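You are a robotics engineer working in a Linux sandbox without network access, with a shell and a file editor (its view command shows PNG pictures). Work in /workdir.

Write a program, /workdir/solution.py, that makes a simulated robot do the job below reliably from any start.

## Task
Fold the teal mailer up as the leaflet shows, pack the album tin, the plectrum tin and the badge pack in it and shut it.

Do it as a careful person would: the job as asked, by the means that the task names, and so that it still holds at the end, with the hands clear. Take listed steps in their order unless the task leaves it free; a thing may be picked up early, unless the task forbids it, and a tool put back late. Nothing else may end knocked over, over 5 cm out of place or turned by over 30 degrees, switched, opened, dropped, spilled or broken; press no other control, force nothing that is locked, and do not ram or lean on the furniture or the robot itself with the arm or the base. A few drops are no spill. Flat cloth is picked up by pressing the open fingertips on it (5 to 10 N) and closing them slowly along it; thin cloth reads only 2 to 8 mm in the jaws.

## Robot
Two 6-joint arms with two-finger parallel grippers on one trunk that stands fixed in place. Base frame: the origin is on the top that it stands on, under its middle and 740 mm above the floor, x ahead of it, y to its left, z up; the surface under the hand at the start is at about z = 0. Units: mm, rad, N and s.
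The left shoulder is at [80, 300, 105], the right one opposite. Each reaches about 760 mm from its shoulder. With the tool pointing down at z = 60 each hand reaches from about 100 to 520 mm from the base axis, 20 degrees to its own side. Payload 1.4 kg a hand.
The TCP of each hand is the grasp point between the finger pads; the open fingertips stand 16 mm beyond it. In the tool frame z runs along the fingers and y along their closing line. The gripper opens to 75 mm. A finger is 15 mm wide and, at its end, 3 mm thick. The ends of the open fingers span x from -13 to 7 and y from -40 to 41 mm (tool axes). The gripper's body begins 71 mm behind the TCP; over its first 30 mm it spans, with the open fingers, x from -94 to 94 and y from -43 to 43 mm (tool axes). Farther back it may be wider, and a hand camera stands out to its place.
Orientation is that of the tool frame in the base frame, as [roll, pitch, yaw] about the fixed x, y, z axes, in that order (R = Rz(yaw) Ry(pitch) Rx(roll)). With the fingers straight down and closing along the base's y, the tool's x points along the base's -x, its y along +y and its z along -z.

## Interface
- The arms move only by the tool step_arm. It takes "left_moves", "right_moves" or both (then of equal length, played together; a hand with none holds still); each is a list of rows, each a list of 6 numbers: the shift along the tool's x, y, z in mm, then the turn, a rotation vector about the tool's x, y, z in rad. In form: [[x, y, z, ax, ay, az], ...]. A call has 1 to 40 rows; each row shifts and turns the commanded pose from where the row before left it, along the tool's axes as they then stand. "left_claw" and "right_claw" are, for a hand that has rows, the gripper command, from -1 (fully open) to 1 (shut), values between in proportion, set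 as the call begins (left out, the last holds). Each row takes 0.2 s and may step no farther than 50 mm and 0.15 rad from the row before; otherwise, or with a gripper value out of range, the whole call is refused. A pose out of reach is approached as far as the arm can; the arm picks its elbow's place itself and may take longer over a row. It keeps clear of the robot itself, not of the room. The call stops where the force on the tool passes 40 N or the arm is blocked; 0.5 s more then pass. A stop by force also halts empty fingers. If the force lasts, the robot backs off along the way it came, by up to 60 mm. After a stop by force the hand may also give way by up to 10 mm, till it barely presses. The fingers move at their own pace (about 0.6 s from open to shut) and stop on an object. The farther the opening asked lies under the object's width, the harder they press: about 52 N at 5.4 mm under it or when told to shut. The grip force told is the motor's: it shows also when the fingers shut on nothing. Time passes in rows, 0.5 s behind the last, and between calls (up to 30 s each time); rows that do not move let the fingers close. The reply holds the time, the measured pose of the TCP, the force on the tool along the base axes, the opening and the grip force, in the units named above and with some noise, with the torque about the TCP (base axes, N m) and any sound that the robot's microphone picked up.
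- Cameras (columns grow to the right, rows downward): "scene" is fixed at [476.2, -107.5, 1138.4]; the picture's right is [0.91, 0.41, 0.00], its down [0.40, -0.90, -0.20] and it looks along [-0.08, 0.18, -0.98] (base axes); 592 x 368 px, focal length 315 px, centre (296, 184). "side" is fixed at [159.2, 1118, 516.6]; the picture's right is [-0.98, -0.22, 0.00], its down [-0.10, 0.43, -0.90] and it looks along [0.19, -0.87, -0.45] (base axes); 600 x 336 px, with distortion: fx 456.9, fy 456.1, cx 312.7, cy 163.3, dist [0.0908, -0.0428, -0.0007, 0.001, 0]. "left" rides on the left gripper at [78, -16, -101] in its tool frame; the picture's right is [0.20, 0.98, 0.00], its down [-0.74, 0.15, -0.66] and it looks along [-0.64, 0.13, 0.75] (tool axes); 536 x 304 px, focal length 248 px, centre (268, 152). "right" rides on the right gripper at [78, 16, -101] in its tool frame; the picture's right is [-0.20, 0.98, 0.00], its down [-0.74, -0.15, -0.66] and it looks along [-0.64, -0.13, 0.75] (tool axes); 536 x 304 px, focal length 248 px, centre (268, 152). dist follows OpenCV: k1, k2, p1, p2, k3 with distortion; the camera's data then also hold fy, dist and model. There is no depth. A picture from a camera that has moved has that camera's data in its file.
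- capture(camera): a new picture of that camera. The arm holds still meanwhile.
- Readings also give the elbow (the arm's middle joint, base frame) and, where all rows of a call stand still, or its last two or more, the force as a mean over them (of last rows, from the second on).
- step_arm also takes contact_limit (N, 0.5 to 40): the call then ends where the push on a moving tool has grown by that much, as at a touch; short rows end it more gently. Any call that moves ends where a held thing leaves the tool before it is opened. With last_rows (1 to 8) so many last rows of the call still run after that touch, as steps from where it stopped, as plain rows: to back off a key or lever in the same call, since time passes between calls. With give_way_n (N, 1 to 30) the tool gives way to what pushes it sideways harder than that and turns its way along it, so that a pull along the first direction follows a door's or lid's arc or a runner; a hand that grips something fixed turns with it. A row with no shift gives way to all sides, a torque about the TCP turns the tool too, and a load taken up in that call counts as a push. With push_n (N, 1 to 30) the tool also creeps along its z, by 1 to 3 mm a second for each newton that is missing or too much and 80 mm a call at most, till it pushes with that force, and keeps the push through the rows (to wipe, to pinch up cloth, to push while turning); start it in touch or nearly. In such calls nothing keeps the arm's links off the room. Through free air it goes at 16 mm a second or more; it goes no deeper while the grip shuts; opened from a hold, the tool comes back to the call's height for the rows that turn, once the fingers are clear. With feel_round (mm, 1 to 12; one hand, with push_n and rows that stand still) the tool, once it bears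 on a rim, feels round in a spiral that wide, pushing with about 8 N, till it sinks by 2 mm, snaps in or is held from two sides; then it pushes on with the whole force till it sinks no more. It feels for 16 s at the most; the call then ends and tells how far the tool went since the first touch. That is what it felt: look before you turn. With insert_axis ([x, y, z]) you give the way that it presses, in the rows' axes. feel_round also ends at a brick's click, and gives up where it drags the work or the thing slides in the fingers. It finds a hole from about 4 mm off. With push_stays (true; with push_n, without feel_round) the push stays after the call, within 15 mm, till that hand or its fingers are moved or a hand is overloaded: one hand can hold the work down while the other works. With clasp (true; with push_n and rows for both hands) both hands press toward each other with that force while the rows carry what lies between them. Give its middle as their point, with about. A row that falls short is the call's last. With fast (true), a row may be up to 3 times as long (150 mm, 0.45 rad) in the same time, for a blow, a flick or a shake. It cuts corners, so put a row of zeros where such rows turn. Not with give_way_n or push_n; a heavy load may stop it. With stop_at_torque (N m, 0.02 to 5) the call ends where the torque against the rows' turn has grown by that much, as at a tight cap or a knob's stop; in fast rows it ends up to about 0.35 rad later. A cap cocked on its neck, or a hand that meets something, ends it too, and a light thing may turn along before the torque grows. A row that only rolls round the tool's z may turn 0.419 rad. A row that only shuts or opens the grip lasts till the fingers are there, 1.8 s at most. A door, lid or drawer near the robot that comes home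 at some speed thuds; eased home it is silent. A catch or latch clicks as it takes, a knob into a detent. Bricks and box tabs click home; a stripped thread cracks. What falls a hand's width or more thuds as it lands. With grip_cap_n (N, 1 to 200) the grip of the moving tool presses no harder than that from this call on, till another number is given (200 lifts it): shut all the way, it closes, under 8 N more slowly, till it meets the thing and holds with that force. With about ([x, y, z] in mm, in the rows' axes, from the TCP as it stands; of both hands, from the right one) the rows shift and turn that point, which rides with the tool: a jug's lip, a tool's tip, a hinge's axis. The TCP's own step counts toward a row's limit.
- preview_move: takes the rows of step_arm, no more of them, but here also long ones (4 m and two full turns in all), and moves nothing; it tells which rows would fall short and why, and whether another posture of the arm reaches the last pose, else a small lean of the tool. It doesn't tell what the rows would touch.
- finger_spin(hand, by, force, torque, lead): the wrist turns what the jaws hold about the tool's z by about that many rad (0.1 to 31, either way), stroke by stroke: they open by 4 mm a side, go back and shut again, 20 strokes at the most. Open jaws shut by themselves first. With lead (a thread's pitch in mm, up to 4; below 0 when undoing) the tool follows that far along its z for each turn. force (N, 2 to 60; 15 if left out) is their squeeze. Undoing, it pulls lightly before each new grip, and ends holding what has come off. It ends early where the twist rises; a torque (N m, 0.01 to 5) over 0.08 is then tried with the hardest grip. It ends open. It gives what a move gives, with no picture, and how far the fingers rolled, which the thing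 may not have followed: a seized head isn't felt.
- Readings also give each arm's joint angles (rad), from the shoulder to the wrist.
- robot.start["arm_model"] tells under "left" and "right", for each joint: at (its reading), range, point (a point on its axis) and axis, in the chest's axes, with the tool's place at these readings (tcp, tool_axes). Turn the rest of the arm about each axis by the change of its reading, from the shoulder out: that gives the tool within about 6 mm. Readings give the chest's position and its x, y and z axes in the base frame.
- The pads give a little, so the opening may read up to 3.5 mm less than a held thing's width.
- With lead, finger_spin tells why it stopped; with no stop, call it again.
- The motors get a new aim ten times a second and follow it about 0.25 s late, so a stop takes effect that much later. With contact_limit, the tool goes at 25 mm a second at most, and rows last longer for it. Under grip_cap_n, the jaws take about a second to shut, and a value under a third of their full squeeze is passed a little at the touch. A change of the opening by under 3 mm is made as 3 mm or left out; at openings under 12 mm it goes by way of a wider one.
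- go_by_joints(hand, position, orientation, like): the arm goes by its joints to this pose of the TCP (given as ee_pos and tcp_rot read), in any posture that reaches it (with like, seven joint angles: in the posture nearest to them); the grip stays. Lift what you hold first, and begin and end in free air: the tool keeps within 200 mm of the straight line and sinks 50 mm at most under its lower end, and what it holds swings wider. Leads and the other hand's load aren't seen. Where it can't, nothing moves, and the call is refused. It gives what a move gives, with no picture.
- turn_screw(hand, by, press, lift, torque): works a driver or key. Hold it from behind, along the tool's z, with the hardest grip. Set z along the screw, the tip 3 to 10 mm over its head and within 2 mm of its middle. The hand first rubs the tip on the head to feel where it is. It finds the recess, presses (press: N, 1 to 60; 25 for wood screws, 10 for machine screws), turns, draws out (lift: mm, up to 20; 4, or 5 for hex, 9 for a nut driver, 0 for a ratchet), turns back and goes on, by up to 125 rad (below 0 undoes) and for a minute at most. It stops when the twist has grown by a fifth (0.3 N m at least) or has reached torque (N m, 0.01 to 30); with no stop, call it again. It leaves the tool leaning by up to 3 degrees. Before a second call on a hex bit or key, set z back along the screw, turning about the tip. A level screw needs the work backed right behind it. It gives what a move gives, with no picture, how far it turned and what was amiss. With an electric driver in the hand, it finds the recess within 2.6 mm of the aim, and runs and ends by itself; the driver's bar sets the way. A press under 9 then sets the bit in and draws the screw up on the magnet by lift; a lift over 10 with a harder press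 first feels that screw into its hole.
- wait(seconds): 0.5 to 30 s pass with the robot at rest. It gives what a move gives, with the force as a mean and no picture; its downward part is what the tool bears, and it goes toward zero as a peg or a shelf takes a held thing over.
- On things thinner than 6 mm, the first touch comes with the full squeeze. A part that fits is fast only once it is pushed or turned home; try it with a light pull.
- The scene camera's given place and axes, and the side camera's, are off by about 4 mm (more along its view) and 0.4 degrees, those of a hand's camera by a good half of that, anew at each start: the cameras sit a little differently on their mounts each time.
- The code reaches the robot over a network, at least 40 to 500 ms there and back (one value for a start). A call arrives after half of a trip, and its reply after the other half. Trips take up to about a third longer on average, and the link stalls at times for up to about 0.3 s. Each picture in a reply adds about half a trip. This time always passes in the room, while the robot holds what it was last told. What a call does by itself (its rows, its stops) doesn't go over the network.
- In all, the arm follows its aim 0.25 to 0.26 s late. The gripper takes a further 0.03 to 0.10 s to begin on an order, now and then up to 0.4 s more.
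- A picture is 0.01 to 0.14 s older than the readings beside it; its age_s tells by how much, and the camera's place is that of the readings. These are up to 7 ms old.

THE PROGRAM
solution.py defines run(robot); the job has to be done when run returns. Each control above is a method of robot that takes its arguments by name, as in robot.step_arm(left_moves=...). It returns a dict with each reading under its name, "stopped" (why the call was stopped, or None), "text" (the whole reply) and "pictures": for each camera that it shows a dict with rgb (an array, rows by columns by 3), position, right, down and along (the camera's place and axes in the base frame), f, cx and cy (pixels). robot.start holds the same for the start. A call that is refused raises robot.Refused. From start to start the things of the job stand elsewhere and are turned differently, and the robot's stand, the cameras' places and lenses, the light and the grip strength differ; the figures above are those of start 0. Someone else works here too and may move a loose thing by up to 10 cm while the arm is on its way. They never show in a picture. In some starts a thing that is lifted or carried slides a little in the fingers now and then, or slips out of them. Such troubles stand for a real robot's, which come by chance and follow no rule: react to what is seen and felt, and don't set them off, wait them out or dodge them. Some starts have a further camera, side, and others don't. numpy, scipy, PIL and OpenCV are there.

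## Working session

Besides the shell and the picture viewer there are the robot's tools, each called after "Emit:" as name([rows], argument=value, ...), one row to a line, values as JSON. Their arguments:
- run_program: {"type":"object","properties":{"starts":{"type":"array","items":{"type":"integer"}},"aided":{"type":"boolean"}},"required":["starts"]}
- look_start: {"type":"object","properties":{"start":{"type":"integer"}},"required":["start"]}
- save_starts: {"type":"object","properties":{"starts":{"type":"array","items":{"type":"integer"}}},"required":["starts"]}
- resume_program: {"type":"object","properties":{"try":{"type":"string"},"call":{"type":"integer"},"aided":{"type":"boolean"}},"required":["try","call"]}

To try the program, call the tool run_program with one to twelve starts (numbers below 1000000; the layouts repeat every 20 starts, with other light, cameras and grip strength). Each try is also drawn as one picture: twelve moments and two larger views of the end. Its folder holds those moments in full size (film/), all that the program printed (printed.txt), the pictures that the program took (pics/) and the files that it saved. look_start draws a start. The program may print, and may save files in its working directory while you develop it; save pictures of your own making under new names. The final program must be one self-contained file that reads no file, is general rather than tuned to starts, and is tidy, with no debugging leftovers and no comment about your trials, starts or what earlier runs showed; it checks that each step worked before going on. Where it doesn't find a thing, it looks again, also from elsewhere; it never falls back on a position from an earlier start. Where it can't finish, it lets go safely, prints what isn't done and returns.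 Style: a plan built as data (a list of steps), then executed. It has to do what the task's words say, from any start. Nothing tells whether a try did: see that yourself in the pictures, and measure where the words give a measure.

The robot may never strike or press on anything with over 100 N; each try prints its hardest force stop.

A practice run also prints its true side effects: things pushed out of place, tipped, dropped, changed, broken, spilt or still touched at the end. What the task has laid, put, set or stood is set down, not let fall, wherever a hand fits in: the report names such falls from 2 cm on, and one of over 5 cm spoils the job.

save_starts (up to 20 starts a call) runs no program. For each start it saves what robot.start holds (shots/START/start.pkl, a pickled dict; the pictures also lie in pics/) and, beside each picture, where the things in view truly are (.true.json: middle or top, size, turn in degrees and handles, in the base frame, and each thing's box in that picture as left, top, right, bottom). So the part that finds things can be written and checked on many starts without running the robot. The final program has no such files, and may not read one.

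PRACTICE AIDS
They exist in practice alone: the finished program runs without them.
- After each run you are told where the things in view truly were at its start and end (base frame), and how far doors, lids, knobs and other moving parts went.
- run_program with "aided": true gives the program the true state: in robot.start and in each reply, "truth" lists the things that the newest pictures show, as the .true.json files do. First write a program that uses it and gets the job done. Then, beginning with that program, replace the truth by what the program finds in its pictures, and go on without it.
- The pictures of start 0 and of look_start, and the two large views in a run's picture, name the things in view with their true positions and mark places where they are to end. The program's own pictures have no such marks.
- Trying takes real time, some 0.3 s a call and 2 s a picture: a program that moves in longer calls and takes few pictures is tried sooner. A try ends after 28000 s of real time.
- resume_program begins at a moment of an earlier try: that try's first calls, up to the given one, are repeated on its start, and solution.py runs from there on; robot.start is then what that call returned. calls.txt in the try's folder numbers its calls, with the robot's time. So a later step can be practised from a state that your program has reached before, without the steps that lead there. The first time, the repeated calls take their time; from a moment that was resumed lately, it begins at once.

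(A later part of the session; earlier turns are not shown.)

```bash
cd /workdir; cat src/b_arm.py src/e_motion.py
```

```text
# ---------------------------------------------------------------- arm kinematics

JOINTS = [0, 1, 3, 4, 5, 6]
STIFFNESS = vec(80, 80, 80, 10, 10, 10)                   # N m / rad
FRICTION = np.radians([.2, .63, .48, .46, .46, .36])      # by so much a joint stops short of its aim
BACKLASH = np.radians([.16, .02, 0, .04, .06, .05])       # and by so much more than it reads
LEVERS = vec(400, 400, 300, 200, 200, 100)                # about how far a rad of each joint moves the hand
TIP = vec(0, 0, 16)
OPEN = 75


def hand_balls(hand, opening):
    """Balls (x, y, z, radius) in the tool frame that stand for the fingers, the palm and the camera."""
    balls = []
    for height, flare, radius in ((3, 5, 3.5), (11, 10, 4.5), (20, 16, 5.5), (31, 23, 7), (44, 31, 9), (60, 44, 12)):
        for x in np.linspace(9 - radius, -flare, 2 + height // 18):
            balls += [(x, s * (opening / 2 + radius - 2), 16 - height, radius) for s in (-1, 1)]
    balls += [(x, y, -74, 19) for x in (-78, -53, -28, -4) for y in (-29, 0, 29)]
    balls += [(-42, 0, z, 34) for z in (-110, -145, -180)] + [(-76, 0, -100, 22)]
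    return np.array(balls + [(x, 16 * SIDE[hand] * x / 84, -112, r) for x, r in ((10, 14), (40, 12), (84, 23))])


class Arm:
    def __init__(self, model, chest):
        self.zero = np.array(model['at'])[JOINTS]
        self.range = np.array(model['range'])[JOINTS]
        self.points = np.array(model['point'])[JOINTS] + chest
        self.axes = np.array([unit(model['axis'][i]) for i in JOINTS])
        self.tcp = np.array(model['tcp']) + chest
        self.tool = squared_up(np.array(model['tool_axes']).T)
        self.base = self.points[0] * (1, 1, 0)

    def off_by(self, errors):
        """The same arm with its six joints' zeros, its base's place and its base's axes off."""
        arm, turn = copy.copy(self), turned(errors[9:12])
        arm.zero, arm.axes, arm.tool = self.zero - errors[:6], self.axes @ turn.T, turn @ self.tool
        arm.points, arm.tcp = ((p - self.base) @ turn.T + self.base + errors[6:9] for p in (self.points, self.tcp))
        return arm

    def chain(self, q):
        """The tool's place and axes, and each joint's point and axis."""
        R, t, points, axes = np.eye(3), np.zeros(3), [], []
        for point, axis, change in zip(self.points, self.axes, q - self.zero):
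            points.append(R @ point + t)
            axes.append(R @ axis)
            step = turned(axis * change)
            t, R = t + R @ (point - step @ point), R @ step
        return R @ self.tcp + t, R @ self.tool, np.array(points), np.array(axes)

    def pose(self, q):
        return self.chain(q)[:2]

    def jacobian(self, q, point):
        _, _, points, axes = self.chain(q)
        return np.vstack([np.cross(axes, point - points).T, axes.T])

    def solve(self, place, R, q, rounds=40):
        """Joint angles for a pose, sought from q on, and by how many mm they miss it."""
        low, high = self.range[:, 0] + .02, self.range[:, 1] - .02
        for _ in range(rounds):
            p0, R0, points, axes = self.chain(q)
            error = np.concatenate([place - p0, 200 * cv2.Rodrigues(R @ R0.T)[0][:, 0]])
            if np.abs(error).max() < .1:
                break
            J = np.vstack([np.cross(axes, p0 - points).T, 200 * axes.T])
            step = J.T @ np.linalg.solve(J @ J.T + 25 * np.eye(6), error)
            q = np.clip(q + step * min(1, .5 / np.abs(step).max()), low, high)
        return q, np.linalg.norm(error)

    def posture(self, place, R):
        """Joint angles for a pose, in the usual posture."""
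        bearing = np.arctan2(*(place - self.base)[1::-1])
        camera = np.radians(wrap(np.degrees(np.arctan2(R[1, 0], R[0, 0]) - bearing) + 180))
        tries = []
        for roll in (np.clip(camera, -1.5, 1.5), -np.clip(camera, -1.5, 1.5), 0):
            tries.append(self.solve(place, R, np.r_[-bearing, self.zero[1:5], roll], 25))
            if tries[-1][1] < .5:
                break
        return min(tries, key=lambda found: found[1])

    def margin(self, q):
        return min((q - self.range[:, 0]).min(), (self.range[:, 1] - q).min())

    def balls(self, q, hand):
        """The hand's balls in the room, followed by twelve along the links."""
        p, R, joints, _ = self.chain(q)
        spine = np.array([a + (b - a) * f for a, b in (joints[1:3], joints[2:4]) for f in (0, .2, .4, .6, .8)])
        centres = np.vstack([p + hand[:, :3] @ R.T, spine, joints[3:5]])
        return centres, np.concatenate([hand[:, 3], np.full(12, 44.)])


# ---------------------------------------------------------------- moving and looking

# The tool is to have these axes and its point (tool frame) is to be at place, pushing with push.
Aim = namedtuple('Aim', 'place axes point push', defaults=(TIP, np.zeros(3)))
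FIXTURES = [(Slab([(55 * cs(a)[0], 55 * cs(a)[1]) for a in range(0, 360, 45)], 2400), np.eye(3), np.zeros(3)),  # trunk
            (Slab(rect(472, 800, 182, 600), 520), np.eye(3), np.zeros(3)),                   # the leaflet's corner
            (Slab(rect(735, 800, -900, 900), 2400), np.eye(3), np.zeros(3))]                 # the wall
CLEARANCE = 18


def upright(camera, forward=0, sideways=0):
    """Fingers down with the camera toward that bearing, then pointed forward, away from the camera, and sideways."""
    return rz(camera + 180) @ ry(180) @ rx(-sideways) @ ry(-forward)


def leaning(toward, tilt, camera):
    """Fingers down with the camera toward that bearing, then pointed by tilt toward a level direction."""
    return turned(np.cross(unit(toward), Z) * np.radians(tilt)) @ upright(camera)


def inward(hand, down, back, roll):
    """Fingers pointing at the mailer from the hand's side, and down and back by these angles.
    At roll 0 the camera is toward the mailer's front, at roll 90 it is below."""
    side = SIDE[hand]
    z = vec(-side * cs(down)[0] * cs(back)[0], cs(down)[0] * cs(back)[1], -cs(down)[1])
    x = vec(-side * cs(back)[1], -cs(back)[0], 0) * cs(roll)[0] + unit(z * z[2] - Z) * cs(roll)[1]
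    return np.column_stack([x, np.cross(z, x), z])


class Hand:
    """One arm: what it was last told, and what it holds."""

    def __init__(self, name, start):
        self.name = name
        self.arm = Arm(start['arm_model'][name], vec(*start['chest position']))
        self.drift = np.zeros(6)          # the way each joint last went, -1 to 1
        self.opening, self.item, self.pinch = start[name + '_gripper_width'], None, None
        self.take_over(start)
        self.lens = Camera(name, start['pictures'][name])
        (p, R), (place, axes) = self.command, self.lens.told
        self.mount = (place - p) @ R, R.T @ axes
        self.trail = []                   # postures since it was last in free air

    def read_joints(self, readings):
        return np.array(readings[self.name + '_joint angles'])[JOINTS]

    def take_over(self, readings):
        """The robot has made the measured pose its command."""
        self.q, self.load = self.read_joints(readings), np.zeros(6)
        self.command = (np.array(readings[self.name + '_ee_pos'], float),
                        Rotation.from_euler('xyz', readings[self.name + '_tcp_rot']).as_matrix())

    def row(self, q, load, lead):
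        """The next row for step_arm. The command goes beyond q by the load's due and, with lead, by the friction's."""
        self.drift = np.clip(self.drift + (q + load - self.q - self.load) / .004, -1, 1)
        self.q, self.load = q, load
        self.trail.append(q)
        beyond = q + load + lead * (FRICTION + BACKLASH) * self.drift
        (p0, R0), (p, R) = self.command, self.arm.pose(np.clip(beyond, *(self.arm.range + (.02, -.02)).T))
        shift, turn = (p - p0) @ R0, rotvec(R0.T @ R)
        share = 1 / max(1, np.linalg.norm(shift) / 49, np.linalg.norm(turn) / .148)
        self.command = p0 + R0 @ shift * share, R0 @ turned(turn * share)
        return [float(number) for number in np.r_[shift, turn] * share]

    def balls(self, opening=0):
        """Balls for the hand, at its present and at a coming opening, and for what it carries."""
        balls = [hand_balls(self.name, width) for width in {self.opening, opening or self.opening}]
        return np.vstack(balls + ([self.item[1]] if self.item else []))


class Rig:
    """The robot with all that is known about its work."""

    def __init__(self, robot):
        self.robot, self.readings = robot, robot.start
        self.hands = {name: Hand(name, robot.start) for name in HANDS}
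        self.belief = Belief({name: hand.arm for name, hand in self.hands.items()})
        self.items, self.packed, self.clicks = {}, [], 0
        self.dice = np.random.default_rng(0)

    # ---- what is known

    def angle(self, crease):
        return self.belief.mean[self.belief.index(crease)]

    def frame(self):
        return self.belief.mean[:3] * (1, 1, 0), rz(self.belief.mean[5])

    def at(self, place, axes, point=TIP, push=(0, 0, 0)):
        """An aim given in the mailer's frame."""
        origin, R = self.frame()
        return Aim(origin + R @ vec(*place), R @ axes, vec(*point), R @ vec(*push))

    def tip(self, hand, point=TIP):
        """Where a point of the tool is in the room."""
        p, R = self.belief.arm(hand).pose(self.hands[hand].read_joints(self.readings))
        return p + R @ point

    def local(self, place):
        origin, R = self.frame()
        return (place - origin) @ R

    def width(self, hand):
        return self.readings[hand + '_gripper_width']

    def balls(self, hand, q=None):
        q = self.hands[hand].read_joints(self.readings) if q is None else q
        return self.belief.arm(hand).balls(q, self.hands[hand].balls())

    def room(self, hand, opening=0, without=None, table=True):
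        """A function that tells for a posture how far the arm is from everything."""
        arm, own = self.belief.arm(hand), self.hands[hand].balls(opening)
        items = [item.slab() for name, item in self.items.items() if name != without]
        solids = Solids([slab for slab in self.belief.mailer().slabs if table or slab[1][2, 2] < .99] + items + FIXTURES)
        others, other_radii = self.balls(OTHER[hand])

        def clearance(q):
            centres, radii = arm.balls(q, own)
            count, upper = len(own), slice(len(own), len(own) + 4)
            return min((solids.distance(centres) - radii).min(), (centres[:, 2] - radii).min() if table else np.inf,
                       (cdist(centres, others) - radii[:, None] - other_radii).min() - 5,
                       (cdist(centres[:count], centres[upper]) - radii[:count, None] - radii[upper]).min(),
                       (apart(centres[:count], arm.base + 45 * Z) - radii[:count] - 60).min())
        return clearance

    # ---- moving

    def play(self, tracks, opening=None, cap=None, rest=0, lead=True):
        """Sends each hand's postures, given as (joint angles, allowance for the load)."""
        count = max(map(len, tracks.values())) + rest
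        tracks = {hand: (track + [track[-1]] * count)[:count] for hand, track in tracks.items()}
        options = {} if cap is None else {'grip_cap_n': cap}
        if opening is not None:
            for hand in tracks:
                options[hand + '_claw'], self.hands[hand].opening = float(1 - 2 * min(opening, OPEN) / OPEN), opening
        for first in range(0, count, 40):
            moves = {hand + '_moves': [self.hands[hand].row(q, load, lead) for q, load in track[first:first + 40]]
                     for hand, track in tracks.items()}
            self.readings = self.robot.step_arm(**moves, **options)
            text, stopped = self.readings['text'], self.readings['stopped']
            self.clicks += sum(line.count('click') for line in text.splitlines() if line.startswith('heard'))
            if stopped or 'out of reach' in text:
                for hand in tracks:
                    self.hands[hand].take_over(self.readings)
                if stopped and 'held thing' in stopped and not any(self.hands[hand].item for hand in tracks):
                    return self.play({hand: track[-1:] for hand, track in tracks.items()}, opening, cap, 3, lead)
                raise Trouble(stopped or 'the arm fell short')

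    def track(self, hand, aims, step):
        """Postures along straight lines through the aims."""
        arm, q, load, track = self.belief.arm(hand), self.hands[hand].q, self.hands[hand].load, []
        for aim in aims:
            (p0, R0), load0, p1 = arm.pose(q), load, aim.place - aim.axes @ aim.point
            q1, miss = arm.solve(p1, aim.axes, q)
            if miss > 15:
                raise Trouble(f'the {hand} hand cannot reach {aim.place.round()}')
            load = aim.push @ arm.jacobian(q1, aim.place)[:3] / 1000 / STIFFNESS
            (a, A), (b, B) = arm.pose(q + load0), arm.pose(q1 + load)
            count = int(max(apart(a, b) / step, np.linalg.norm(rotvec(A.T @ B)) / .12)) + 1
            turn = rotvec(R0.T @ aim.axes)
            for share in np.arange(1, count + 1) / count:
                q = arm.solve(p0 + (p1 - p0) * share, R0 @ turned(turn * share), q)[0]
                track.append((q, load0 + (load - load0) * share))
        return track

    def move(self, hand, aims, step=15, **options):
        self.play({hand: self.track(hand, aims, step)}, **options)

    def move_both(self, aims, step=15, **options):
        self.play({hand: self.track(hand, aims[hand], step) for hand in HANDS}, **options)

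    def grip(self, hand, opening, cap=200, rows=3):
        self.play({hand: [(self.hands[hand].q, self.hands[hand].load)] * rows}, opening, cap)

    def posture(self, hand, aim):
        arm, place = self.belief.arm(hand), aim.place - aim.axes @ aim.point
        return min(arm.solve(place, aim.axes, self.hands[hand].q, 15), arm.posture(place, aim.axes),
                   key=lambda found: round(found[1]))

    def route(self, hand, goal, opening):
        """Postures that lead to the goal through free air: two random trees are grown till they meet."""
        clearance, arm, start = self.room(hand, opening), self.hands[hand].arm, self.hands[hand].q
        ends = [(q, clearance(q)) for q in (start, goal)]

        def span(a, b):
            return np.linalg.norm((a - b) * LEVERS)

        def free(a, b):
            shares = self.dice.permutation(np.linspace(0, 1, int(span(a, b) / 12) + 2)[1:])
            return all(clearance(q) > min(CLEARANCE, *(room - 3 + .12 * span(q, end) for end, room in ends))
                       for q in a + shares[:, None] * (b - a))
        trees, path = ([[start]], [[goal]]), [start, goal] if free(start, goal) else None
        for count in range(2500):
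            if path:
                break
            mine, theirs = trees[count % 2], trees[1 - count % 2]
            branch = mine[self.dice.integers(len(mine))]
            q = branch[-1] + self.dice.normal(size=6) * self.dice.uniform(10, 70) / LEVERS
            if arm.margin(q) > .08 and abs(q[4] - np.pi / 2) < 1.3 and free(branch[-1], q):
                mine.append(branch + [q])
                nearest = min(theirs, key=lambda other: span(other[-1], q))
                if free(q, nearest[-1]):
                    path = (mine[-1] + nearest[::-1])[::1 if count % 2 == 0 else -1]
        if not path:
            raise Trouble(f'the {hand} hand finds no free way')
        short = [start]
        while len(path) > 1:
            path = path[next(i for i in range(len(path) - 1, 0, -1) if i == 1 or free(path[0], path[i])):]
            short.append(path[0])
        return short

    def journey(self, hand, goal, opening=None):
        """Goes to a posture through free air."""
        other = self.hands[OTHER[hand]]
        if self.room(hand, opening)(goal) < 4 and not (other.pinch or other.item or other.load.any()):
            self.go_home(other.name)
        if self.room(hand, opening)(goal) < -4:
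            raise Trouble(f'there is no room for the {hand} hand')
        arm, path, track = self.hands[hand].arm, self.route(hand, goal, opening), []
        for a, b in zip(path, path[1:]):
            poses = [arm.pose(q) for q in np.linspace(a, b, 7)]
            pace = max(max(apart(p, p1) / 34, np.linalg.norm(rotvec(R.T @ R1)) / .13)
                       for (p, R), (p1, R1) in zip(poses, poses[1:]))
            track += [(q, np.zeros(6)) for q in np.linspace(a, b, int(6 * pace) + 2)[1:]]
            track += track[-1:]
        self.play({hand: track}, opening)
        self.hands[hand].trail = [goal]

    def travel(self, hand, aim, opening=None):
        goal, miss = self.posture(hand, aim)
        if miss > 15:
            raise Trouble(f'the {hand} hand cannot reach {aim.place.round()}')
        self.journey(hand, goal, opening)

    def go_home(self, hand):
        self.travel(hand, Aim(vec(265, -443 * SIDE[hand], 150), upright(180 - 35 * SIDE[hand], 10)), OPEN)

    def back_out(self, hand):
        """Goes back the way it came until it is clear."""
        trail, clearance, track = self.hands[hand].trail, self.room(hand), []
        if clearance(self.hands[hand].q) < 8 or self.hands[hand].load.any():
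            nearest = min(range(len(trail)), key=lambda i: apart(trail[i], self.hands[hand].q) - i * 1e-4, default=-1)
            for q in trail[:nearest + 1][::-1]:
                track.append((q, np.zeros(6)))
                if clearance(q) > 12:
                    break
        if track:
            self.play({hand: track})

    # ---- looking

    def stand(self, camera, postures):
        """Tells a camera how the arms stand."""
        centres, radii = zip(*(self.balls(hand, postures.get(hand)) for hand in HANDS))
        camera.balls = np.vstack(centres), np.concatenate(radii)
        if camera.name in HANDS:
            hand = self.hands[camera.name]
            q = postures.get(camera.name, hand.read_joints(self.readings))
            camera.joints = q, q - BACKLASH * hand.drift
        self.belief.aim(camera, self.belief.mean)
        return camera

    def picture(self, name):
        return self.stand(View(name, self.robot.capture(camera=name)['pictures'][name]), {})

    def vantage(self, hand, target, wanted, clear=25):
        """Goes to where the hand's camera will tell most about the wanted entries of the belief."""
        own, arm, clearance, choices = self.hands[hand], self.belief.arm(hand), self.room(hand), []
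        balls, homeward = own.balls(), np.degrees(np.arctan2(*(arm.base - target)[1::-1]))
        for _ in range(400):
            R = upright(homeward + self.dice.uniform(-100, 100), self.dice.uniform(-20, 55), self.dice.uniform(-30, 30))
            sight = R @ own.mount[1] @ unit([self.dice.uniform(-.5, .5), self.dice.uniform(-.45, -.1), 1])
            place = target - sight * self.dice.uniform(170, 360) - R @ own.mount[0]
            if (place[2] + balls[:, :3] @ R[2] - balls[:, 3]).min() < clear or apart(place, arm.base) > 640:
                continue
            q, miss = arm.posture(place, R)
            if miss < 1 and arm.margin(q) > .2 and abs(q[4] - np.pi / 2) < 1.2 and clearance(q) > clear:
                camera, (p, R) = copy.copy(own.lens), own.arm.pose(q)
                camera.told = p + R @ own.mount[0], R @ own.mount[1]
                gain = self.belief.gain(self.stand(camera, {hand: q}), wanted)
                choices.append((gain - np.linalg.norm((q - own.q) * LEVERS) / 1000, q))
                if len(choices) == 20:
                    break
        if not choices:
            raise Trouble(f'the {hand} hand finds no place to look from')
        self.journey(hand, max(choices, key=lambda choice: choice[0])[1])

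    def glance(self, hand, watch=None):
        """Looks from where the hand is and from above. Seeks the mailer anew if it is not where it was."""
        views = [self.picture(hand), self.picture('scene')]
        if self.belief.absorb(views, watch):
            return True
        before = self.belief.mean.copy(), self.belief.cov.copy()
        self.belief.search(views[1], 130, 42)
        if self.belief.absorb(views, watch):
            return True
        self.belief.mean, self.belief.cov = before
        return False

    def inspect(self, hand, watch=None, slip=3):
        """Finds the mailer and the angles of the watched creases, within the range given for each."""
        watch, belief = dict(watch or {}), self.belief
        belief.loosen(slip)
        for count in range(5):
            guesses = {crease: self.angle(crease) for crease in watch}
            if count:
                belief.expect(guesses, 10)
                panels = [belief.mailer().slabs[list(PANELS).index(name)] for name in watch or ['floor']]
                target = np.mean([R @ panel.corners.mean(0) + t for panel, R, t in panels], 0)
                self.vantage(hand, target, [0, 1, 5] + [belief.index(crease) for crease in watch])
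            if self.glance(hand, watch):
                watch = {crease: limits for crease, limits in watch.items() if not belief.sure_of(crease)}
                if not watch:
                    return
                belief.expect({crease: guesses[crease] for crease in watch}, 10)
        raise Trouble('the cameras do not make out the ' + ' and the '.join(watch or ['mailer']))

    def approach(self, hand, opening, *where):
        """Travels to a pose in the mailer's frame and makes sure that the mailer is still there."""
        for _ in range(3):
            aim = self.at(*where)
            self.travel(hand, aim, opening)
            self.inspect(hand, slip=1)
            if apart(self.tip(hand, aim.point), self.at(*where).place) < 12:
                return
        raise Trouble('the mailer does not stay put')
```

```bash
cd /workdir; sed -n 1,330p src/f_steps.py
```

```text
# ---------------------------------------------------------------- getting ready

HUB = vec(0, 52, 0)            # the middle of the flat mailer, in its own frame
WORKPLACE = vec(337, -50, 0)   # where that middle can turn clear of the trunk and the leaflet
SHELF = [vec(x, -420, THICK / 2) for x in (230, 335, 440, 545)]
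TCP = np.zeros(3)


def require(condition, complaint):
    if not condition:
        raise Trouble(complaint)


def find_mailer(rig):
    for hand in HANDS:
        rig.go_home(hand)
    for out in (None, 215, 330):
        for hand in HANDS if out else ():
            rig.travel(hand, Aim(vec(out, -560 * SIDE[hand], 130), upright(180 - 55 * SIDE[hand], 15)))
        view = rig.picture('scene')
        rig.belief.search(view, 260, 180)
        if rig.belief.absorb([view], None):
            rig.items = {name: item for name in KINDS if (item := spot(view, name))}
            return
    raise Trouble('the mailer is not to be seen')


def calibrate(rig, pictures):
    """Each hand pictures the flat mailer from several sides, which shows how its readings are off."""
    for hand in HANDS:
        fitted = 0
        for _ in range(pictures):
            origin, R = rig.frame()
            rig.vantage(hand, origin + R @ HUB + (*rig.dice.uniform(-90, 90, 2), 0), Belief.PARTS[hand], 45)
            rig.belief.loosen(0)
            fitted += rig.belief.absorb([rig.picture(hand)], None) or rig.glance(hand)
        rig.go_home(hand)
        require(fitted >= pictures - 1, f'the {hand} camera does not make out the mailer')


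# ---------------------------------------------------------------- handling the three things

def locate(rig, name):
    """Finds a thing on the table: from above, else with the right hand's camera from one place after another."""
    for place in (None, (230, -180), (400, -180), (230, -400), (400, -400), (300, 0)):
        if place:
            tall = max(abs(rig.angle('back')), abs(rig.angle('front'))) > 20
            aim = Aim(vec(place[0], min(place[1], -250) if tall else place[1], 130), upright(180, 10))
            rig.travel('right', aim, OPEN)
        for camera in ('right', 'scene') if place else ('scene',):
            if item := spot(rig.picture(camera), name):
                rig.items[name] = item
                return item
    raise Trouble(f'the {name} is not to be seen')


def best_grasp(rig, item, leans):
    """The grasp across the thing that is best reached and leaves most room: (worth, aim, opening)."""
    opening, grasps = min(item.kind.width + 20, OPEN), []
    clearance, arm = rig.room('right', opening, without=item.name, table=False), rig.belief.arm('right')
    for camera, lean, shift in itertools.product((item.yaw, item.yaw + 180), leans, (0, -12, 12)):
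        aim = Aim(item.centre + rz(camera) @ vec(-shift - lean / 5, 0, -4), upright(camera, lean))
        q, miss = arm.posture(aim.place - aim.axes @ TIP, aim.axes)
        above, miss_above = arm.solve(aim.place - aim.axes @ TIP + 70 * Z, aim.axes, q)
        worth = min(clearance(q), 6) + 60 * min(arm.margin(q), arm.margin(above), .15) - miss - miss_above
        grasps.append((worth - abs(shift) / 8 - abs(lean - leans[0]) / 15, aim, opening))
    return max(grasps, key=lambda grasp: grasp[0])


def raised(aim, height):
    return aim._replace(place=aim.place + height * Z)


def pick(rig, name, leans):
    """Takes a thing off the table, after a close look. Returns its centre and axes in the tool frame."""
    hand = rig.hands['right']
    item = locate(rig, name)
    for _ in range(4):
        _, aim, opening = best_grasp(rig, item, leans)
        rig.travel('right', raised(aim, 70), OPEN)
        view, before = rig.picture('right'), item
        rig.items |= {other: seen for other in KINDS if other not in rig.packed and (seen := spot(view, other))}
        item = rig.items[name] if rig.items[name] is not before else locate(rig, name)
        _, aim, opening = best_grasp(rig, item, leans)
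        axes = rig.belief.arm('right').pose(hand.q)[1]
        if apart(rig.tip('right'), aim.place + 70 * Z) < 30 and np.linalg.norm(rotvec(axes.T @ aim.axes)) < .35:
            break
    else:
        raise Trouble(f'the {name} does not stay put')
    rig.move('right', [raised(aim, 40), aim], opening=opening)
    rig.grip('right', 0)
    if not -6 < rig.width('right') - item.kind.width < 3:
        rig.grip('right', OPEN)
        rig.move('right', [raised(aim, 70)])
        raise Trouble(f'the {name} is not between the fingers')
    p, R = rig.belief.arm('right').pose(hand.read_joints(rig.readings))
    centre, axes = (item.centre - p) @ R * (1, 0, 1), R.T @ rz(np.degrees(np.arctan2(aim.axes[1, 0], aim.axes[0, 0])))
    balls = [(*(centre + axes @ (x * (item.kind.length - 16), y * (item.kind.width - 16), 0)), 10)
             for x in np.linspace(-.5, .5, 5) for y in (-.5, 0, .5)]
    hand.item, hand.opening = (name, np.array(balls)), item.kind.width
    del rig.items[name]
    rig.move('right', [raised(aim, 50)])
    return centre, axes


def still_held(rig):
    name = rig.hands['right'].item[0]
    require(-6 < rig.width('right') - KINDS[name].width < 3, f'the {name} slipped out of the fingers')


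def release(rig):
    still_held(rig)
    name = rig.hands['right'].item[0]
    rig.grip('right', KINDS[name].width + 12)
    rig.hands['right'].item = None


def clear_table(rig):
    """Lays the things in a row at the right, where the mailer won't sweep."""
    for name in KINDS:
        locate(rig, name)
    for _ in range(len(KINDS) + 2):
        moves = []
        for name, item in rig.items.items():
            if item.centre[1] > SHELF[0][1] + 15 or abs(wrap(2 * item.yaw)) > 40:
                others = Solids([other.slab() for other in rig.items.values() if other is not item])
                for place in SHELF:
                    gap = others.distance(Item(name, place, 0).corners()[::2] * (1, 1, 0) + 8 * Z).min()
                    if min(gap, others.distance(place[None])[0] - 35) > 12:
                        moves.append((best_grasp(rig, item, LEANS)[0], name, place))
                        break
                else:
                    moves.append((-np.inf, name, None))
        if not moves:
            return
        _, name, place = max(moves, key=lambda move: move[0])
        require(place is not None, 'there is no free place for the things')
        centre, axes = pick(rig, name, LEANS)
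        aim = Aim(place + Z, rz(180) @ axes.T, centre)
        rig.travel('right', raised(aim, 45))
        still_held(rig)
        rig.move('right', [raised(aim, 12), aim], step=12)
        release(rig)
        rig.move('right', [raised(aim, 70)], step=25)
        rig.items[name] = spot(rig.picture('right'), name) or locate(rig, name)
    raise Trouble('the things are still in the way')


LEANS = (5, 20, 35, 48, -8)


def pack(rig, name):
    """Sets a thing down in the middle of the box, on those that are in it already."""
    rests_at = CARD + THICK * len(rig.packed)
    rig.inspect('right', slip=1)
    centre, axes = pick(rig, name, (25,))

    def aim(y, z):
        return rig.at((0, y, z), rz(-90) @ axes.T, centre)
    rig.approach('right', None, (0, -32, 120), rz(-90) @ axes.T, centre)
    still_held(rig)
    rig.move('right', [aim(-8, 95), aim(1, 70), aim(2, rests_at + 22), aim(2, rests_at + THICK / 2)], step=12)
    release(rig)
    rig.move('right', [aim(1, 70), aim(-8, 95), aim(-40, 120)])
    rig.packed.append(name)


# ---------------------------------------------------------------- sliding the flat mailer

# Where a fingertip can bear on the flat mailer's edge: place, outward way, and how obliquely it may push.
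CLASPS = [(vec(s * x, y, 0), unit([s * nx, ny, 0]), cone) for s in (1, -1) for x, y, nx, ny, cone in (
    (249, 0, 1, 0, 20), (148, -90, 1, 0, 20), (148, 90, 1, 0, 20), (150, 197, 1, 0, 15), (81, 278, 1, 0, 20),
    (45, -131.5, 0, -1, 22), (35, 313, 0, 1, 22), (148, 58, 1, 1, 50), (148, -58, 1, -1, 50), (86, 243, .55, .83, 40))]


def stroke(rig, turn):
    """Clasps the mailer between two fingertips on the table, and slides it to the workplace with a turn."""
    origin, R = rig.frame()
    hub = origin + R @ HUB
    shares = np.linspace(0, 1, max(2, int(abs(turn) / 5), int(apart(hub, WORKPLACE) / 12)) + 1)

    def course(point):
        return np.array([hub + (WORKPLACE - hub) * f + rz(turn * f) @ R @ (point - HUB) for f in shares])

    def strain(hand, point):
        way = course(point)
        reach = apart(way, rig.hands[hand].arm.base)
        shortfalls = (reach.max() - 400, 2 * (200 - reach.min()), 2 * (140 - way[:, 0].min()),
                      3 * np.minimum(way[:, 0] - 400, way[:, 1] - 110).max())
        return np.maximum(shortfalls, 0).sum()

    def cost(left, right):
        way = unit(left[0] - right[0])
        if way @ left[1] < cs(left[2])[0] or -way @ right[1] < cs(right[2])[0]:
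            return np.inf
        crowding = max(150 - (course(left[0]) - course(right[0]))[:, 1].min(), 0)
        off_middle = abs(np.cross(way, HUB - left[0])[2])
        return strain('left', left[0]) + strain('right', right[0]) + 4 * crowding + off_middle / 10 - (left[2] + right[2]) / 3
    clasps = dict(zip(HANDS, min(itertools.permutations(CLASPS, 2), key=lambda pair: cost(*pair))))
    outside, inside, axes = {}, {}, {}
    for hand, (point, outward, cone) in clasps.items():
        outside[hand] = course(point + outward * (28 if cone > 30 else 20))
        inside[hand] = course(point + 14 * unit(clasps[OTHER[hand]][0] - point))
        toward = rig.hands[hand].arm.base - course(point)
        axes[hand] = upright(np.degrees(np.arctan2(*toward[len(toward) // 2, 1::-1])),
                             8 + max(0, np.linalg.norm(toward, axis=1).max() - 410) / 5)
        rig.travel(hand, Aim(outside[hand][0] + 35 * Z, axes[hand]), 0)
    rig.inspect('left', slip=1)
    require(apart(rig.frame()[0], origin) < 8, 'the mailer was moved')

    def both(places, **options):
        rig.move_both({hand: [Aim(place, axes[hand]) for place in places(hand)] for hand in HANDS}, **options)
    both(lambda hand: [outside[hand][0] + 8 * Z, outside[hand][0] - 7 * Z], step=12)
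    height = {hand: (rig.tip(hand)[2] - 4) * Z for hand in HANDS}
    both(lambda hand: [inside[hand][0] + height[hand]], step=10)
    both(lambda hand: inside[hand][1:] + height[hand], step=40, rest=1)
    both(lambda hand: [outside[hand][-1] + height[hand] + 3 * Z, outside[hand][-1] + 50 * Z], step=20)
    rig.belief.lay(WORKPLACE - rz(turn) @ R @ HUB, rig.belief.mean[5] + turn, 10)
    rig.belief.search(rig.picture('scene'), 60, 24)
    rig.inspect('right')


def slide(rig):
    """Brings the flat mailer to the workplace, its lid to the left."""
    for _ in range(8):
        origin, R = rig.frame()
        turn, way = wrap(-rig.belief.mean[5]), apart(origin + R @ HUB, WORKPLACE)
        if abs(turn) < 6 and way < 16:
            return
        stroke(rig, 0 if way > 50 else turn / np.ceil(max(abs(turn), 1) / 62))
    raise Trouble('the mailer does not follow the fingers')


# ---------------------------------------------------------------- front and back wall

def let_go(rig, hand):
    """Lifts a hand off the card that it holds down or pinches."""
    own = rig.hands[hand]
    if own.pinch or own.load.any():
        if own.pinch:
            rig.grip(hand, 49)
        own.pinch = None
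        place, axes = rig.belief.arm(hand).pose(own.q)
        rig.move(hand, [Aim(place + height * Z, axes, TCP) for height in (3, 60)])


def hold_down(rig, hand, place, axes, force):
    let_go(rig, hand)
    rig.approach(hand, 0, (*place, 40), axes)
    rig.move(hand, [rig.at((*place, 5), axes), rig.at((*place, 3), axes, push=-force * Z)], step=10, lead=False)


def pry(rig, hand, crease, x, tilt):
    """Presses a fingertip on the edge of a flat flap and takes it up by friction, till its crease takes a set."""
    panel, force = PANELS[crease], 13
    hinge, away = panel.crease + x * X, panel.away
    edge = hinge + away * panel.length

    def go(place, push=TCP, share=0, step=10):
        rig.move(hand, [rig.at(place, leaning(-away, tilt - 4 * share, 180), push=push)], step, lead=False)
    rig.approach(hand, 0, edge + 15 * away + 35 * Z, leaning(-away, tilt, 180))
    go(edge + 15 * away - 3 * Z, -5 * Z)
    table = rig.tip(hand)[2] * Z
    go(edge + 3 * away + table, -force * away - 6 * Z)
    go(edge + 3 * away + table + 3 * Z, -force * away + Z, step=3)
    for angle in (8, 14, 20, 26, 33, 42):
        along, up = away * cs(angle)[0] + Z * cs(angle)[1], Z * cs(angle)[0] - away * cs(angle)[1]
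        go(hinge + along * panel.length + 3 * away + table, up * (1.5 + .08 * angle) - force * along, angle / 40, 4)
        if apart(rig.local(rig.tip(hand)), hinge) < panel.length - 17:
            break
    height = rig.tip(hand)[2] + 3
    go(edge + 22 * away + height * Z, step=15)
    rig.belief.expect({crease: 12})
    rig.inspect(hand, {crease: (-2, 30)})


def start_crease(rig, hand, crease, x):
    for tilt in (-3, 2, -7, -3):
        if rig.angle(crease) < 8.5:
            pry(rig, hand, crease, x, tilt)
    require(rig.angle(crease) >= 8.5, f'the edge of the {crease} does not come up')


def lift_tuck(rig):
    """Raises the far edge of the tuck flap a little, so that a finger can get under the lid."""
    if rig.angle('tuck') < 8.5:
        hold_down(rig, 'right', (0, 200), leaning(Y, 25, -170), 19)
        start_crease(rig, 'left', 'tuck', 0)
        let_go(rig, 'right')


def behind(rig, crease, x, axes, angle, radius, force):
    """The fingertip behind a wall that stands at this angle, pushing it on."""
    panel = PANELS[crease]
    along, up = panel.away * cs(angle)[0] + Z * cs(angle)[1], Z * cs(angle)[0] - panel.away * cs(angle)[1]
    return rig.at(panel.crease + x * X + 1.5 * Z + along * radius - 4 * up, axes, push=up * force)


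def fold_front(rig):
    """Folds the front wall well past upright, since it springs back."""
    hold_down(rig, 'left', (-25, 28), leaning(-Y, 25, 170), 19)
    start_crease(rig, 'right', 'front', -25)
    axes = leaning(Y, 45, 180)
    for force in (19, 23, 26):
        rig.approach('right', 0, (-25, -155, 25), axes)
        rig.move('right', [rig.at((-25, -145, 4), axes), rig.at((-25, -119, 4), axes)], step=10)
        arc = [behind(rig, 'front', -25, axes, angle, 58, 4) for angle in (25, 40, 55, 70, 85, 100, 115, 130, 140)]
        rig.move('right', arc, lead=False)
        rig.move('right', [behind(rig, 'front', -25, axes, *press) for press in ((150, 58, 10), (160, 58, force))], 6, lead=False)
        rig.move('right', [rig.at((-25, y, z), axes) for y, z in ((-30, 45), (-70, 75), (-125, 105))])
        rig.belief.expect({'front': 80})
        rig.inspect('right', {'front': (0, 105), 'left front ear': (-45, 10), 'right front ear': (-45, 10)})
        if rig.angle('front') > 72:
            return let_go(rig, 'left')
        start_crease(rig, 'right', 'front', -25)
    raise Trouble('the front wall does not stay up')


def fold_back(rig):
    """Carries tuck flap, lid and back wall over on one finger, and presses the crease till the wall stays upright."""
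    if rig.angle('back') < 8:
        lift_tuck(rig)
    hold_down(rig, 'right', (-160, 15), leaning(X, 25, -90), 18)
    axes = leaning(-Y, 50, 180)

    def push(steps, step):
        rig.move('left', [behind(rig, 'back', -55, axes, *each) for each in steps], step, lead=False)
    for force in (27, 30, 32):
```

```bash
cd /workdir; sed -n 331,620p src/f_steps.py; cat src/g_plan.py
```

```text
        if rig.angle('back') < 50:
            rig.approach('left', 0, (-55, 340, 35), axes)
            rig.move('left', [rig.at((-55, 330, 4), axes), rig.at((-55, 298, 4), axes)], step=12)
            push([(angle, radius, 240 / radius) for angle, radius in (
                (8, 238), (16, 236), (25, 233), (35, 230), (45, 226), (55, 222), (65, 218), (80, 214), (100, 210),
                (95, 150), (92, 100), (90, 60))], 20)
        else:
            rig.approach('left', 0, (-55, 150, 55), axes)
        push([(angle, 58, 4) for angle in (90, 105, 120, 130, 140)], 15)
        push([(150, 58, 12), (155, 58, 20), (150, 58, 8), (155, 58, 20), (158, 58, force - 4)], 8)
        push([(155, 58, 10), (160, 58, force - 4), (162, 58, force)], 8)
        rig.move('left', [rig.at((-55, y, z), axes) for y, z in ((30, 42), (75, 62), (160, 85))])
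        rig.belief.expect({'back': 90, 'left back ear': -25, 'right back ear': -25})
        rig.inspect('left', {'back': (0, 108), 'left back ear': (-55, 10), 'right back ear': (-55, 10)})
        if rig.angle('back') > 88:
            return let_go(rig, 'right')
    raise Trouble('the back wall does not stay upright')


# ---------------------------------------------------------------- holding the box by its front wall

def pinch_front(rig, hand, x, camera, forward):
    let_go(rig, hand)

    def grasp(radius):
        angle = rig.angle('front')
        return (x, -59 - radius * cs(angle)[0], 1.5 + radius * cs(angle)[1]), rx(90 - angle) @ upright(camera, forward), TCP
    rig.approach(hand, 49, *grasp(118))
    rig.move(hand, [rig.at(*grasp(100)), rig.at(*grasp(58))])
    rig.grip(hand, 0)
    require(rig.width(hand) < 8, 'the front wall is not between the fingers')
    rig.hands[hand].pinch = (x, camera)
    rig.belief.loosen(3)


def hold_front(rig, hand):
    """Has this hand, and only this one, hold the front wall at its own side."""
    let_go(rig, OTHER[hand])
    grasp = (55 * SIDE[hand], 90 - 90 * SIDE[hand])
    if rig.hands[hand].pinch != grasp:
        pinch_front(rig, hand, *grasp, 30)


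def swing(rig, hand, point, axis, angle):
    """Turns the hand about an axis given in the mailer's frame."""
    place, axes = rig.belief.arm(hand).pose(rig.hands[hand].q)
    pivot = rig.at(point, np.eye(3))
    turn = turned(pivot.axes @ axis * np.radians(angle))
    rig.move(hand, [Aim(pivot.place + turn @ (place - pivot.place), turn @ axes, TCP)], step=6, rest=1)


def carry(rig, hand, goal, yaw):
    """Drags the box by its front wall."""
    (origin, _), turn = rig.frame(), wrap(yaw - rig.belief.mean[5])
    place, axes = rig.belief.arm(hand).pose(rig.hands[hand].q)
    aims = [Aim(origin + (goal - origin) * f + rz(turn * f) @ (place - origin) + 2 * Z, rz(turn * f) @ axes, TCP)
            for f in np.linspace(0, 1, max(2, int(abs(turn) / 6), int(apart(goal, origin) / 15)) + 1)]
    rig.move(hand, aims + [raised(aims[-1], -2)], step=30, rest=1)
    rig.belief.lay(goal, yaw, 6)
    rig.inspect(OTHER[hand], {'front': (55, 100), 'back': (60, 105)})


def turn_box(rig):
    """Turns the box so that its front is toward the robot and a hand can work at each side."""
    goal = vec(305, 0, 0)
    for _ in range(4):
        yaw = wrap(rig.belief.mean[5])
        if abs(yaw + 90) < 5 and apart(rig.frame()[0], goal) < 12:
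            return
        if yaw > -40:
            rig.go_home('left')
            pinch_front(rig, 'right', -20, 180, 10)
            carry(rig, 'right', vec(310, -30, 0), -55)
        else:
            hold_front(rig, 'right')
            carry(rig, 'right', goal, -90)
    raise Trouble('the box does not turn with the hand')


# ---------------------------------------------------------------- ears and side walls

# Fingertip paths at the right side (x, y, z, down, back, roll); they are mirrored for the left.
EAR_PATHS = {
    'back ear': ([(185, 115, 65, 40, 12, -20), (122, 105, 26, 40, 12, -20), (133, 52, 24, 40, 12, -20),
                  (120, 29, 24, 40, 12, -20), (95, 22, 27, 40, 24, -20), (73, 33, 29, 40, 36, -20),
                  (62, 47, 28, 40, 36, -20), (58, 57, 26, 40, 36, -20), (56, 64, 25, 40, 36, -20)],
                 [(62, 25, 45, 40, 36, -20), (80, 10, 95, 40, 30, -20), (150, 0, 110, 40, 20, -20)]),
    'front ear': ([(160, -112, 70, 40, -15, 80), (122, -102, 40, 40, -15, 80), (133, -54, 36, 40, -15, 80),
                   (120, -31, 36, 40, -15, 80), (95, -22, 37, 40, -15, 80), (73, -28, 37, 40, -15, 80),
                   (62, -41, 36, 40, -24, 80), (58, -52, 36, 40, -24, 80), (56, -60, 36, 40, -24, 80)],
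                  [(62, -25, 50, 40, -20, 80), (80, -10, 100, 40, -15, 80), (150, 0, 110, 40, -15, 80)])}
NUDGE = ([(190, 170, 125, 35, 30, 0), (130, 170, 125, 35, 30, 0), (128, 100, 140, 35, 20, 0), (128, 62, 142, 35, 10, 0)],
         [(128, 110, 140, 35, 10, 0), (200, 110, 140, 35, 10, 0)])


def sweep_finger(rig, hand, path):
    there, back = ([((SIDE[hand] * x, y, z), inward(hand, *angles)) for x, y, z, *angles in leg] for leg in path)
    rig.approach(hand, 0, *there[0])
    rig.move(hand, [rig.at(*pose) for pose in there], step=12, rest=1)
    rig.move(hand, [rig.at(*pose) for pose in back])


def fold_ear(rig, hand, ear):
    """Sweeps an ear round until it lies against its own wall; it springs back to about a right angle."""
    crease = f'{hand} {ear}'
    for _ in range(3):
        if rig.angle(crease) < 72:
            hold_front(rig, OTHER[hand])
            sweep_finger(rig, hand, EAR_PATHS[ear])
            rig.belief.expect({crease: 83})
            rig.inspect(hand, {'back': (55, 105), crease: (-50, 110)})
    require(rig.angle(crease) >= 72, f'the {crease} does not stay in')


def square_up(rig, hand):
    """Sets front and back wall upright, so that the side wall will pass between them and over the ears."""
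    holder = OTHER[hand]
    hold_front(rig, holder)
    for _ in range(4):
        rig.inspect(hand, {'front': (60, 100), 'back': (55, 105)})
        if abs(rig.angle('front') - 87) > 2.5:
            swing(rig, holder, (0, -59, 1.5), X, rig.angle('front') - 87)
            rig.belief.expect({'front': 87})
        elif rig.angle('back') < 86:
            sweep_finger(rig, hand, NUDGE)
            rig.belief.expect({'back': 90})
        else:
            return


def roll_wall(rig, hand):
    """Raises a side wall and rolls it over the ears and down inside, with the open hand astride it."""
    side, holder = SIDE[hand], OTHER[hand]

    def pose(x, z, tilt, opening=0, forward=10, push=(0, 0)):
        """For the outer fingertip."""
        return (side * x, -12, z), ry(side * tilt) @ upright(-90, forward), (0, side * opening / 2, 16), (side * push[0], 0, push[1])

    def go(poses, step=12, **options):
        rig.move(hand, [rig.at(*each) for each in poses], step, **options)

    def under(angle):
        return 98.3 + 128 * cs(angle)[0] + 4 * cs(angle)[1], 1.5 + 128 * cs(angle)[1] - 4 * cs(angle)[0]

    def over(angle):
        return 95 - 52 * cs(angle)[1] + 4 * cs(angle)[0], 74.5 + 52 * cs(angle)[0] + 4 * cs(angle)[1]
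    rig.approach(hand, 0, *pose(275, 45, 55))
    go([pose(272, 12, 55)])
    swing(rig, holder, (-side * 98, 0, 0), Y, -side * 7)
    go([pose(228, 12, 55), pose(*under(12), 55)])
    swing(rig, holder, (-side * 98, 0, 0), Y, side * 7)
    go([pose(*under(angle), 55) for angle in (22, 35)])
    go([pose(*under(35), 55, OPEN)], opening=OPEN)
    go([pose(*under(angle), 45, OPEN) for angle in (50, 65, 80, 90, 98)], 14)
    go([pose(*over(angle), tilt, OPEN, 20, -2 * np.array(cs(angle))) for angle, tilt in ((30, 38), (50, 28), (70, 18), (90, 8))])
    go([pose(x, z, 0, OPEN, 20, (1, -3)) for x, z in ((44, 65), (45, 52), (49, 38), (56, 25))], 10)


def latch(rig, hand):
    """Pinches the rolled wall flat, then draws it down with a light grip until both tabs click into the floor."""
    def go(z, force=0, step=10, **options):
        rig.move(hand, [rig.at((SIDE[hand] * 95, -12, z), upright(-90, 20), push=-force * Z)], step, **options)
    rig.clicks = 0
    for cap in (200, 35, 35):
        go(32, opening=0, cap=cap, rest=4)
        rig.grip(hand, 15)
        if rig.clicks < 2:
            rig.grip(hand, 0, cap=8, rows=6)
        for force in (16, 24, 28):
            if rig.clicks < 2:
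                go(27, force, 5, rest=1, lead=False)
        go(30)
        if rig.clicks >= 2:
            break
    rig.grip(hand, 38, rows=4)
    go(105, step=20)


def fold_side(rig, hand):
    for ear in EAR_PATHS:
        fold_ear(rig, hand, ear)
    square_up(rig, hand)
    roll_wall(rig, hand)
    latch(rig, hand)
    rig.belief.expect({f'{hand} outer': 90, f'{hand} top': 83, f'{hand} inner': 97,
                       f'{hand} front ear': 90, f'{hand} back ear': 90}, 3)
    if rig.clicks < 2:
        rig.inspect(hand, {f'{hand} outer': (0, 100), f'{hand} top': (0, 95), f'{hand} inner': (0, 105)})
        raise Trouble(f'the tabs of the {hand} wall did not click')
    rig.inspect(hand)
    let_go(rig, OTHER[hand])


# ---------------------------------------------------------------- the lid

def on_lid(rig, lean, place, axes, point=TIP, push=TCP):
    """An aim given for the lid standing upright, as it is when the lid leans that far forward."""
    back = rig.angle('back')
    hinge = vec(0, 60.5 + 72.8 * cs(back)[0], 1.5 + 72.8 * cs(back)[1])
    return rig.at(hinge + rx(lean) @ (vec(*place) - (0, 60.5, 74.3)), rx(lean) @ axes, point, push)


def fold_left_wing(rig):
    """Folds the left wing flat on the lid with the open hand, and keeps the two pinched as a handle."""
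    hold_front(rig, 'right')
    axes, z = inward('left', 20, 0, 90), 130
    finger = (0, -OPEN / 2 * np.sign(axes[1, 1]), 16)

    def at_wing(angle, radius=48):
        return rig.at((-87 - radius * cs(angle)[0], 64 - radius * cs(angle)[1], z), axes, finger)
    rig.approach('left', OPEN, (-178, 95, z), inward('left', 28, 15, 90), finger)
    rig.move('left', [at_wing(-28, 52)] + [at_wing(angle) for angle in (0, 20, 45, 70, 90, 110, 125, 135)], step=14)
    rig.move('left', [on_lid(rig, 0, (-58, 61, z), axes)], step=30, opening=0, rest=4)
    rig.hands['left'].pinch = 'wing'
    rig.belief.expect({'left wing': 172, 'lid': 90 - rig.angle('back')})
    let_go(rig, 'right')


def fold_right_wing(rig):
    """Pushes the right wing in and holds it there while the left hand lowers the lid far enough to catch it."""
    def at_wing(angle, lean=0, radius=46):
        place = (87 + radius * cs(angle)[0] + 4 * cs(angle)[1], 64 - radius * cs(angle)[1] + 4 * cs(angle)[0], 134)
        return on_lid(rig, lean, place, rx(-lean) @ inward('right', 30, np.interp(angle, [-25, 90], [0, 15]), 70))

    def handle(lean):
        return on_lid(rig, lean, (-58, 61, 130), inward('left', 20, 0, 90))
    rig.approach('right', 0, (178, 92, 134), inward('right', 30, 15, 70))
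    rig.move('right', [at_wing(-28, 0, 52)] + [at_wing(angle) for angle in (0, 20, 45, 70, 90, 112)], step=14)
    leans = range(5, 41, 5)
    rig.move_both({'left': [handle(lean) for lean in leans], 'right': [at_wing(112, lean) for lean in leans]}, step=25)
    last = at_wing(112, 40)
    rig.move_both({'left': [handle(45)], 'right': [last._replace(place=last.place + rig.frame()[1] @ (70, -10, 25))]}, step=20)
    rig.belief.expect({'right wing': 90, 'lid': 135 - rig.angle('back')})
    rig.inspect('right', {'lid': (20, 65), 'tuck': (-5, 100), 'right wing': (-10, 115)})


def tuck_in(rig):
    """Bends the tuck flap under between the right hand's fingers, and leads it down behind the front wall."""
    def on_tuck(bend, lean, radius):
        return on_lid(rig, lean, (25, 60.5 - radius * cs(bend)[1] + 2 * cs(bend)[0],
                                  189.3 + radius * cs(bend)[0] + 2 * cs(bend)[1]), np.eye(3)).place

    def on_top(lean, radius, x=25):
        return on_lid(rig, lean, (x, 62.5, 189.3 - radius), np.eye(3)).place
    R = rig.frame()[1]
    finger = vec(0, -OPEN / 2 * np.sign(upright(0)[1, 1]), 16)

    def pushing(bend, lean, force=4.5):
        slope = lean + bend
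        axes = rx(np.interp(slope, [50, 125], [15, 0])) @ upright(0, np.interp(slope, [50, 125], [45, 35]))
        return Aim(on_tuck(bend, lean, 54), R @ axes, finger, R @ vec(0, -cs(slope)[0], -cs(slope)[1]) * force)

    def astride(bend, lean, force):
        low, high = on_tuck(bend, lean, 48), on_top(lean, 48)
        _, y, z = (high - low) @ R
        return Aim((low + high) / 2, R @ rx(np.degrees(np.arctan2(z, y))) @ upright(0, 35), TIP, -force * Z)
    lean = rig.angle('lid') + rig.angle('back') - 90
    rig.travel('right', rig.at((25, -48, 222), rx(15) @ upright(0, 48), finger), OPEN)
    rig.move('right', [pushing(-5, lean, 0)] + [pushing(bend, lean) for bend in (10, 30, 50, 65, 82)], step=14)
    for bend in (90, 100, 112, 124):
        rig.move('right', [astride(bend, lean, 3)], 8, opening=apart(on_tuck(bend, lean, 48), on_top(lean, 48)), rest=1)
    place, axes = rig.belief.arm('left').pose(rig.hands['left'].q)
    rig.move('left', [Aim(place + R @ rx(lean) @ (0, 4, 0), axes, TCP)], opening=24, rest=3)
    rig.move('left', [Aim(place + R @ rx(lean) @ (-60, 4, 20), axes, TCP)])
    rig.hands['left'].pinch = None
    rig.belief.expect({'left wing': 90, 'tuck': 118})
    presser = inward('left', 50, 25, 90)
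    rig.travel('left', rig.at((-130, -20, 160), presser))
    rig.move('right', [astride(124, lean, 4) for lean in (50, 55, 60, 65)], step=8)
    rig.move('left', [Aim(on_top(45, 30, -55), R @ presser), Aim(on_top(66, 30, -55), R @ presser, TIP, -4 * Z)])
    last = astride(124, 65, 0)
    rig.move('right', [last], opening=OPEN, rest=3)
    rig.move('right', [last._replace(place=last.place + R @ step) for step in ((40, -25, 55), (130, -35, 60))], step=30)
    rig.move('left', [Aim(on_top(lean, 30, -55), R @ presser, TIP, -force * Z)
                      for lean, force in ((72, 4), (80, 5), (88, 6), (90, 12), (90, 18))], step=8, rest=1)
    rig.move('left', [Aim(on_top(90, 30, -55), R @ presser), rig.at((-55, -30, 110), presser), rig.at((-150, -40, 160), presser)], 10)
    rig.belief.expect({'lid': 90, 'tuck': 90, 'left wing': 90, 'right wing': 90}, 3)
    rig.inspect('left', {'lid': (20, 95)})
    require(rig.angle('lid') + rig.angle('back') > 175, 'the lid does not stay shut')


def clear_hands(rig):
    for hand in HANDS:
        let_go(rig, hand)
        rig.go_home(hand)


# ---------------------------------------------------------------- the plan

PLAN = [
    ('find the mailer', find_mailer),
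    ('line the cameras up', calibrate, 3),
    ('lay the things aside', clear_table),
    ('slide the mailer into place', slide),
    ('line the cameras up there', calibrate, 4),
    ('lift the edge of the tuck flap', lift_tuck),
    ('fold up the front wall', fold_front),
    ('fold up the back wall', fold_back),
    ('turn the box', turn_box),
    ('fold in the left back ear', fold_ear, 'left', 'back ear'),
    ('fold in the left front ear', fold_ear, 'left', 'front ear'),
    ('fold in the right back ear', fold_ear, 'right', 'back ear'),
    ('fold in the right front ear', fold_ear, 'right', 'front ear'),
    ('roll the right wall', fold_side, 'right'),
    ('roll the left wall', fold_side, 'left'),
    ('pack the album tin', pack, 'album tin'),
    ('pack the plectrum tin', pack, 'plectrum tin'),
    ('pack the badge pack', pack, 'badge pack'),
    ('fold the left wing', fold_left_wing),
    ('fold the right wing', fold_right_wing),
    ('tuck the flap in and shut the lid', tuck_in),
    ('take the hands away', clear_hands),
]
TRIES = 3


def recover(rig):
    """Frees both hands after a mishap."""
    for hand in HANDS:
        own = rig.hands[hand]
        if own.item and not -6 < rig.width(hand) - KINDS[own.item[0]].width < 3:
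            own.item = None
        if own.pinch:
            let_go(rig, hand)
        rig.back_out(hand)


def perform(rig, what, action, *arguments):
    for attempt in range(TRIES):
        try:
            if attempt:
                recover(rig)
            action(rig, *arguments)
            return True
        except Trouble as trouble:
            print(f'Trying to {what}: {trouble}.')
    return False


def run(robot):
    rig = Rig(robot)
    for index, step in enumerate(PLAN):
        if not perform(rig, *step):
            perform(rig, 'let go', recover)
            perform(rig, *PLAN[-1])
            print('Not done:', '; '.join(what for what, *_ in PLAN[index:-1]))
            return
    print('The mailer is folded, packed and shut.')
```

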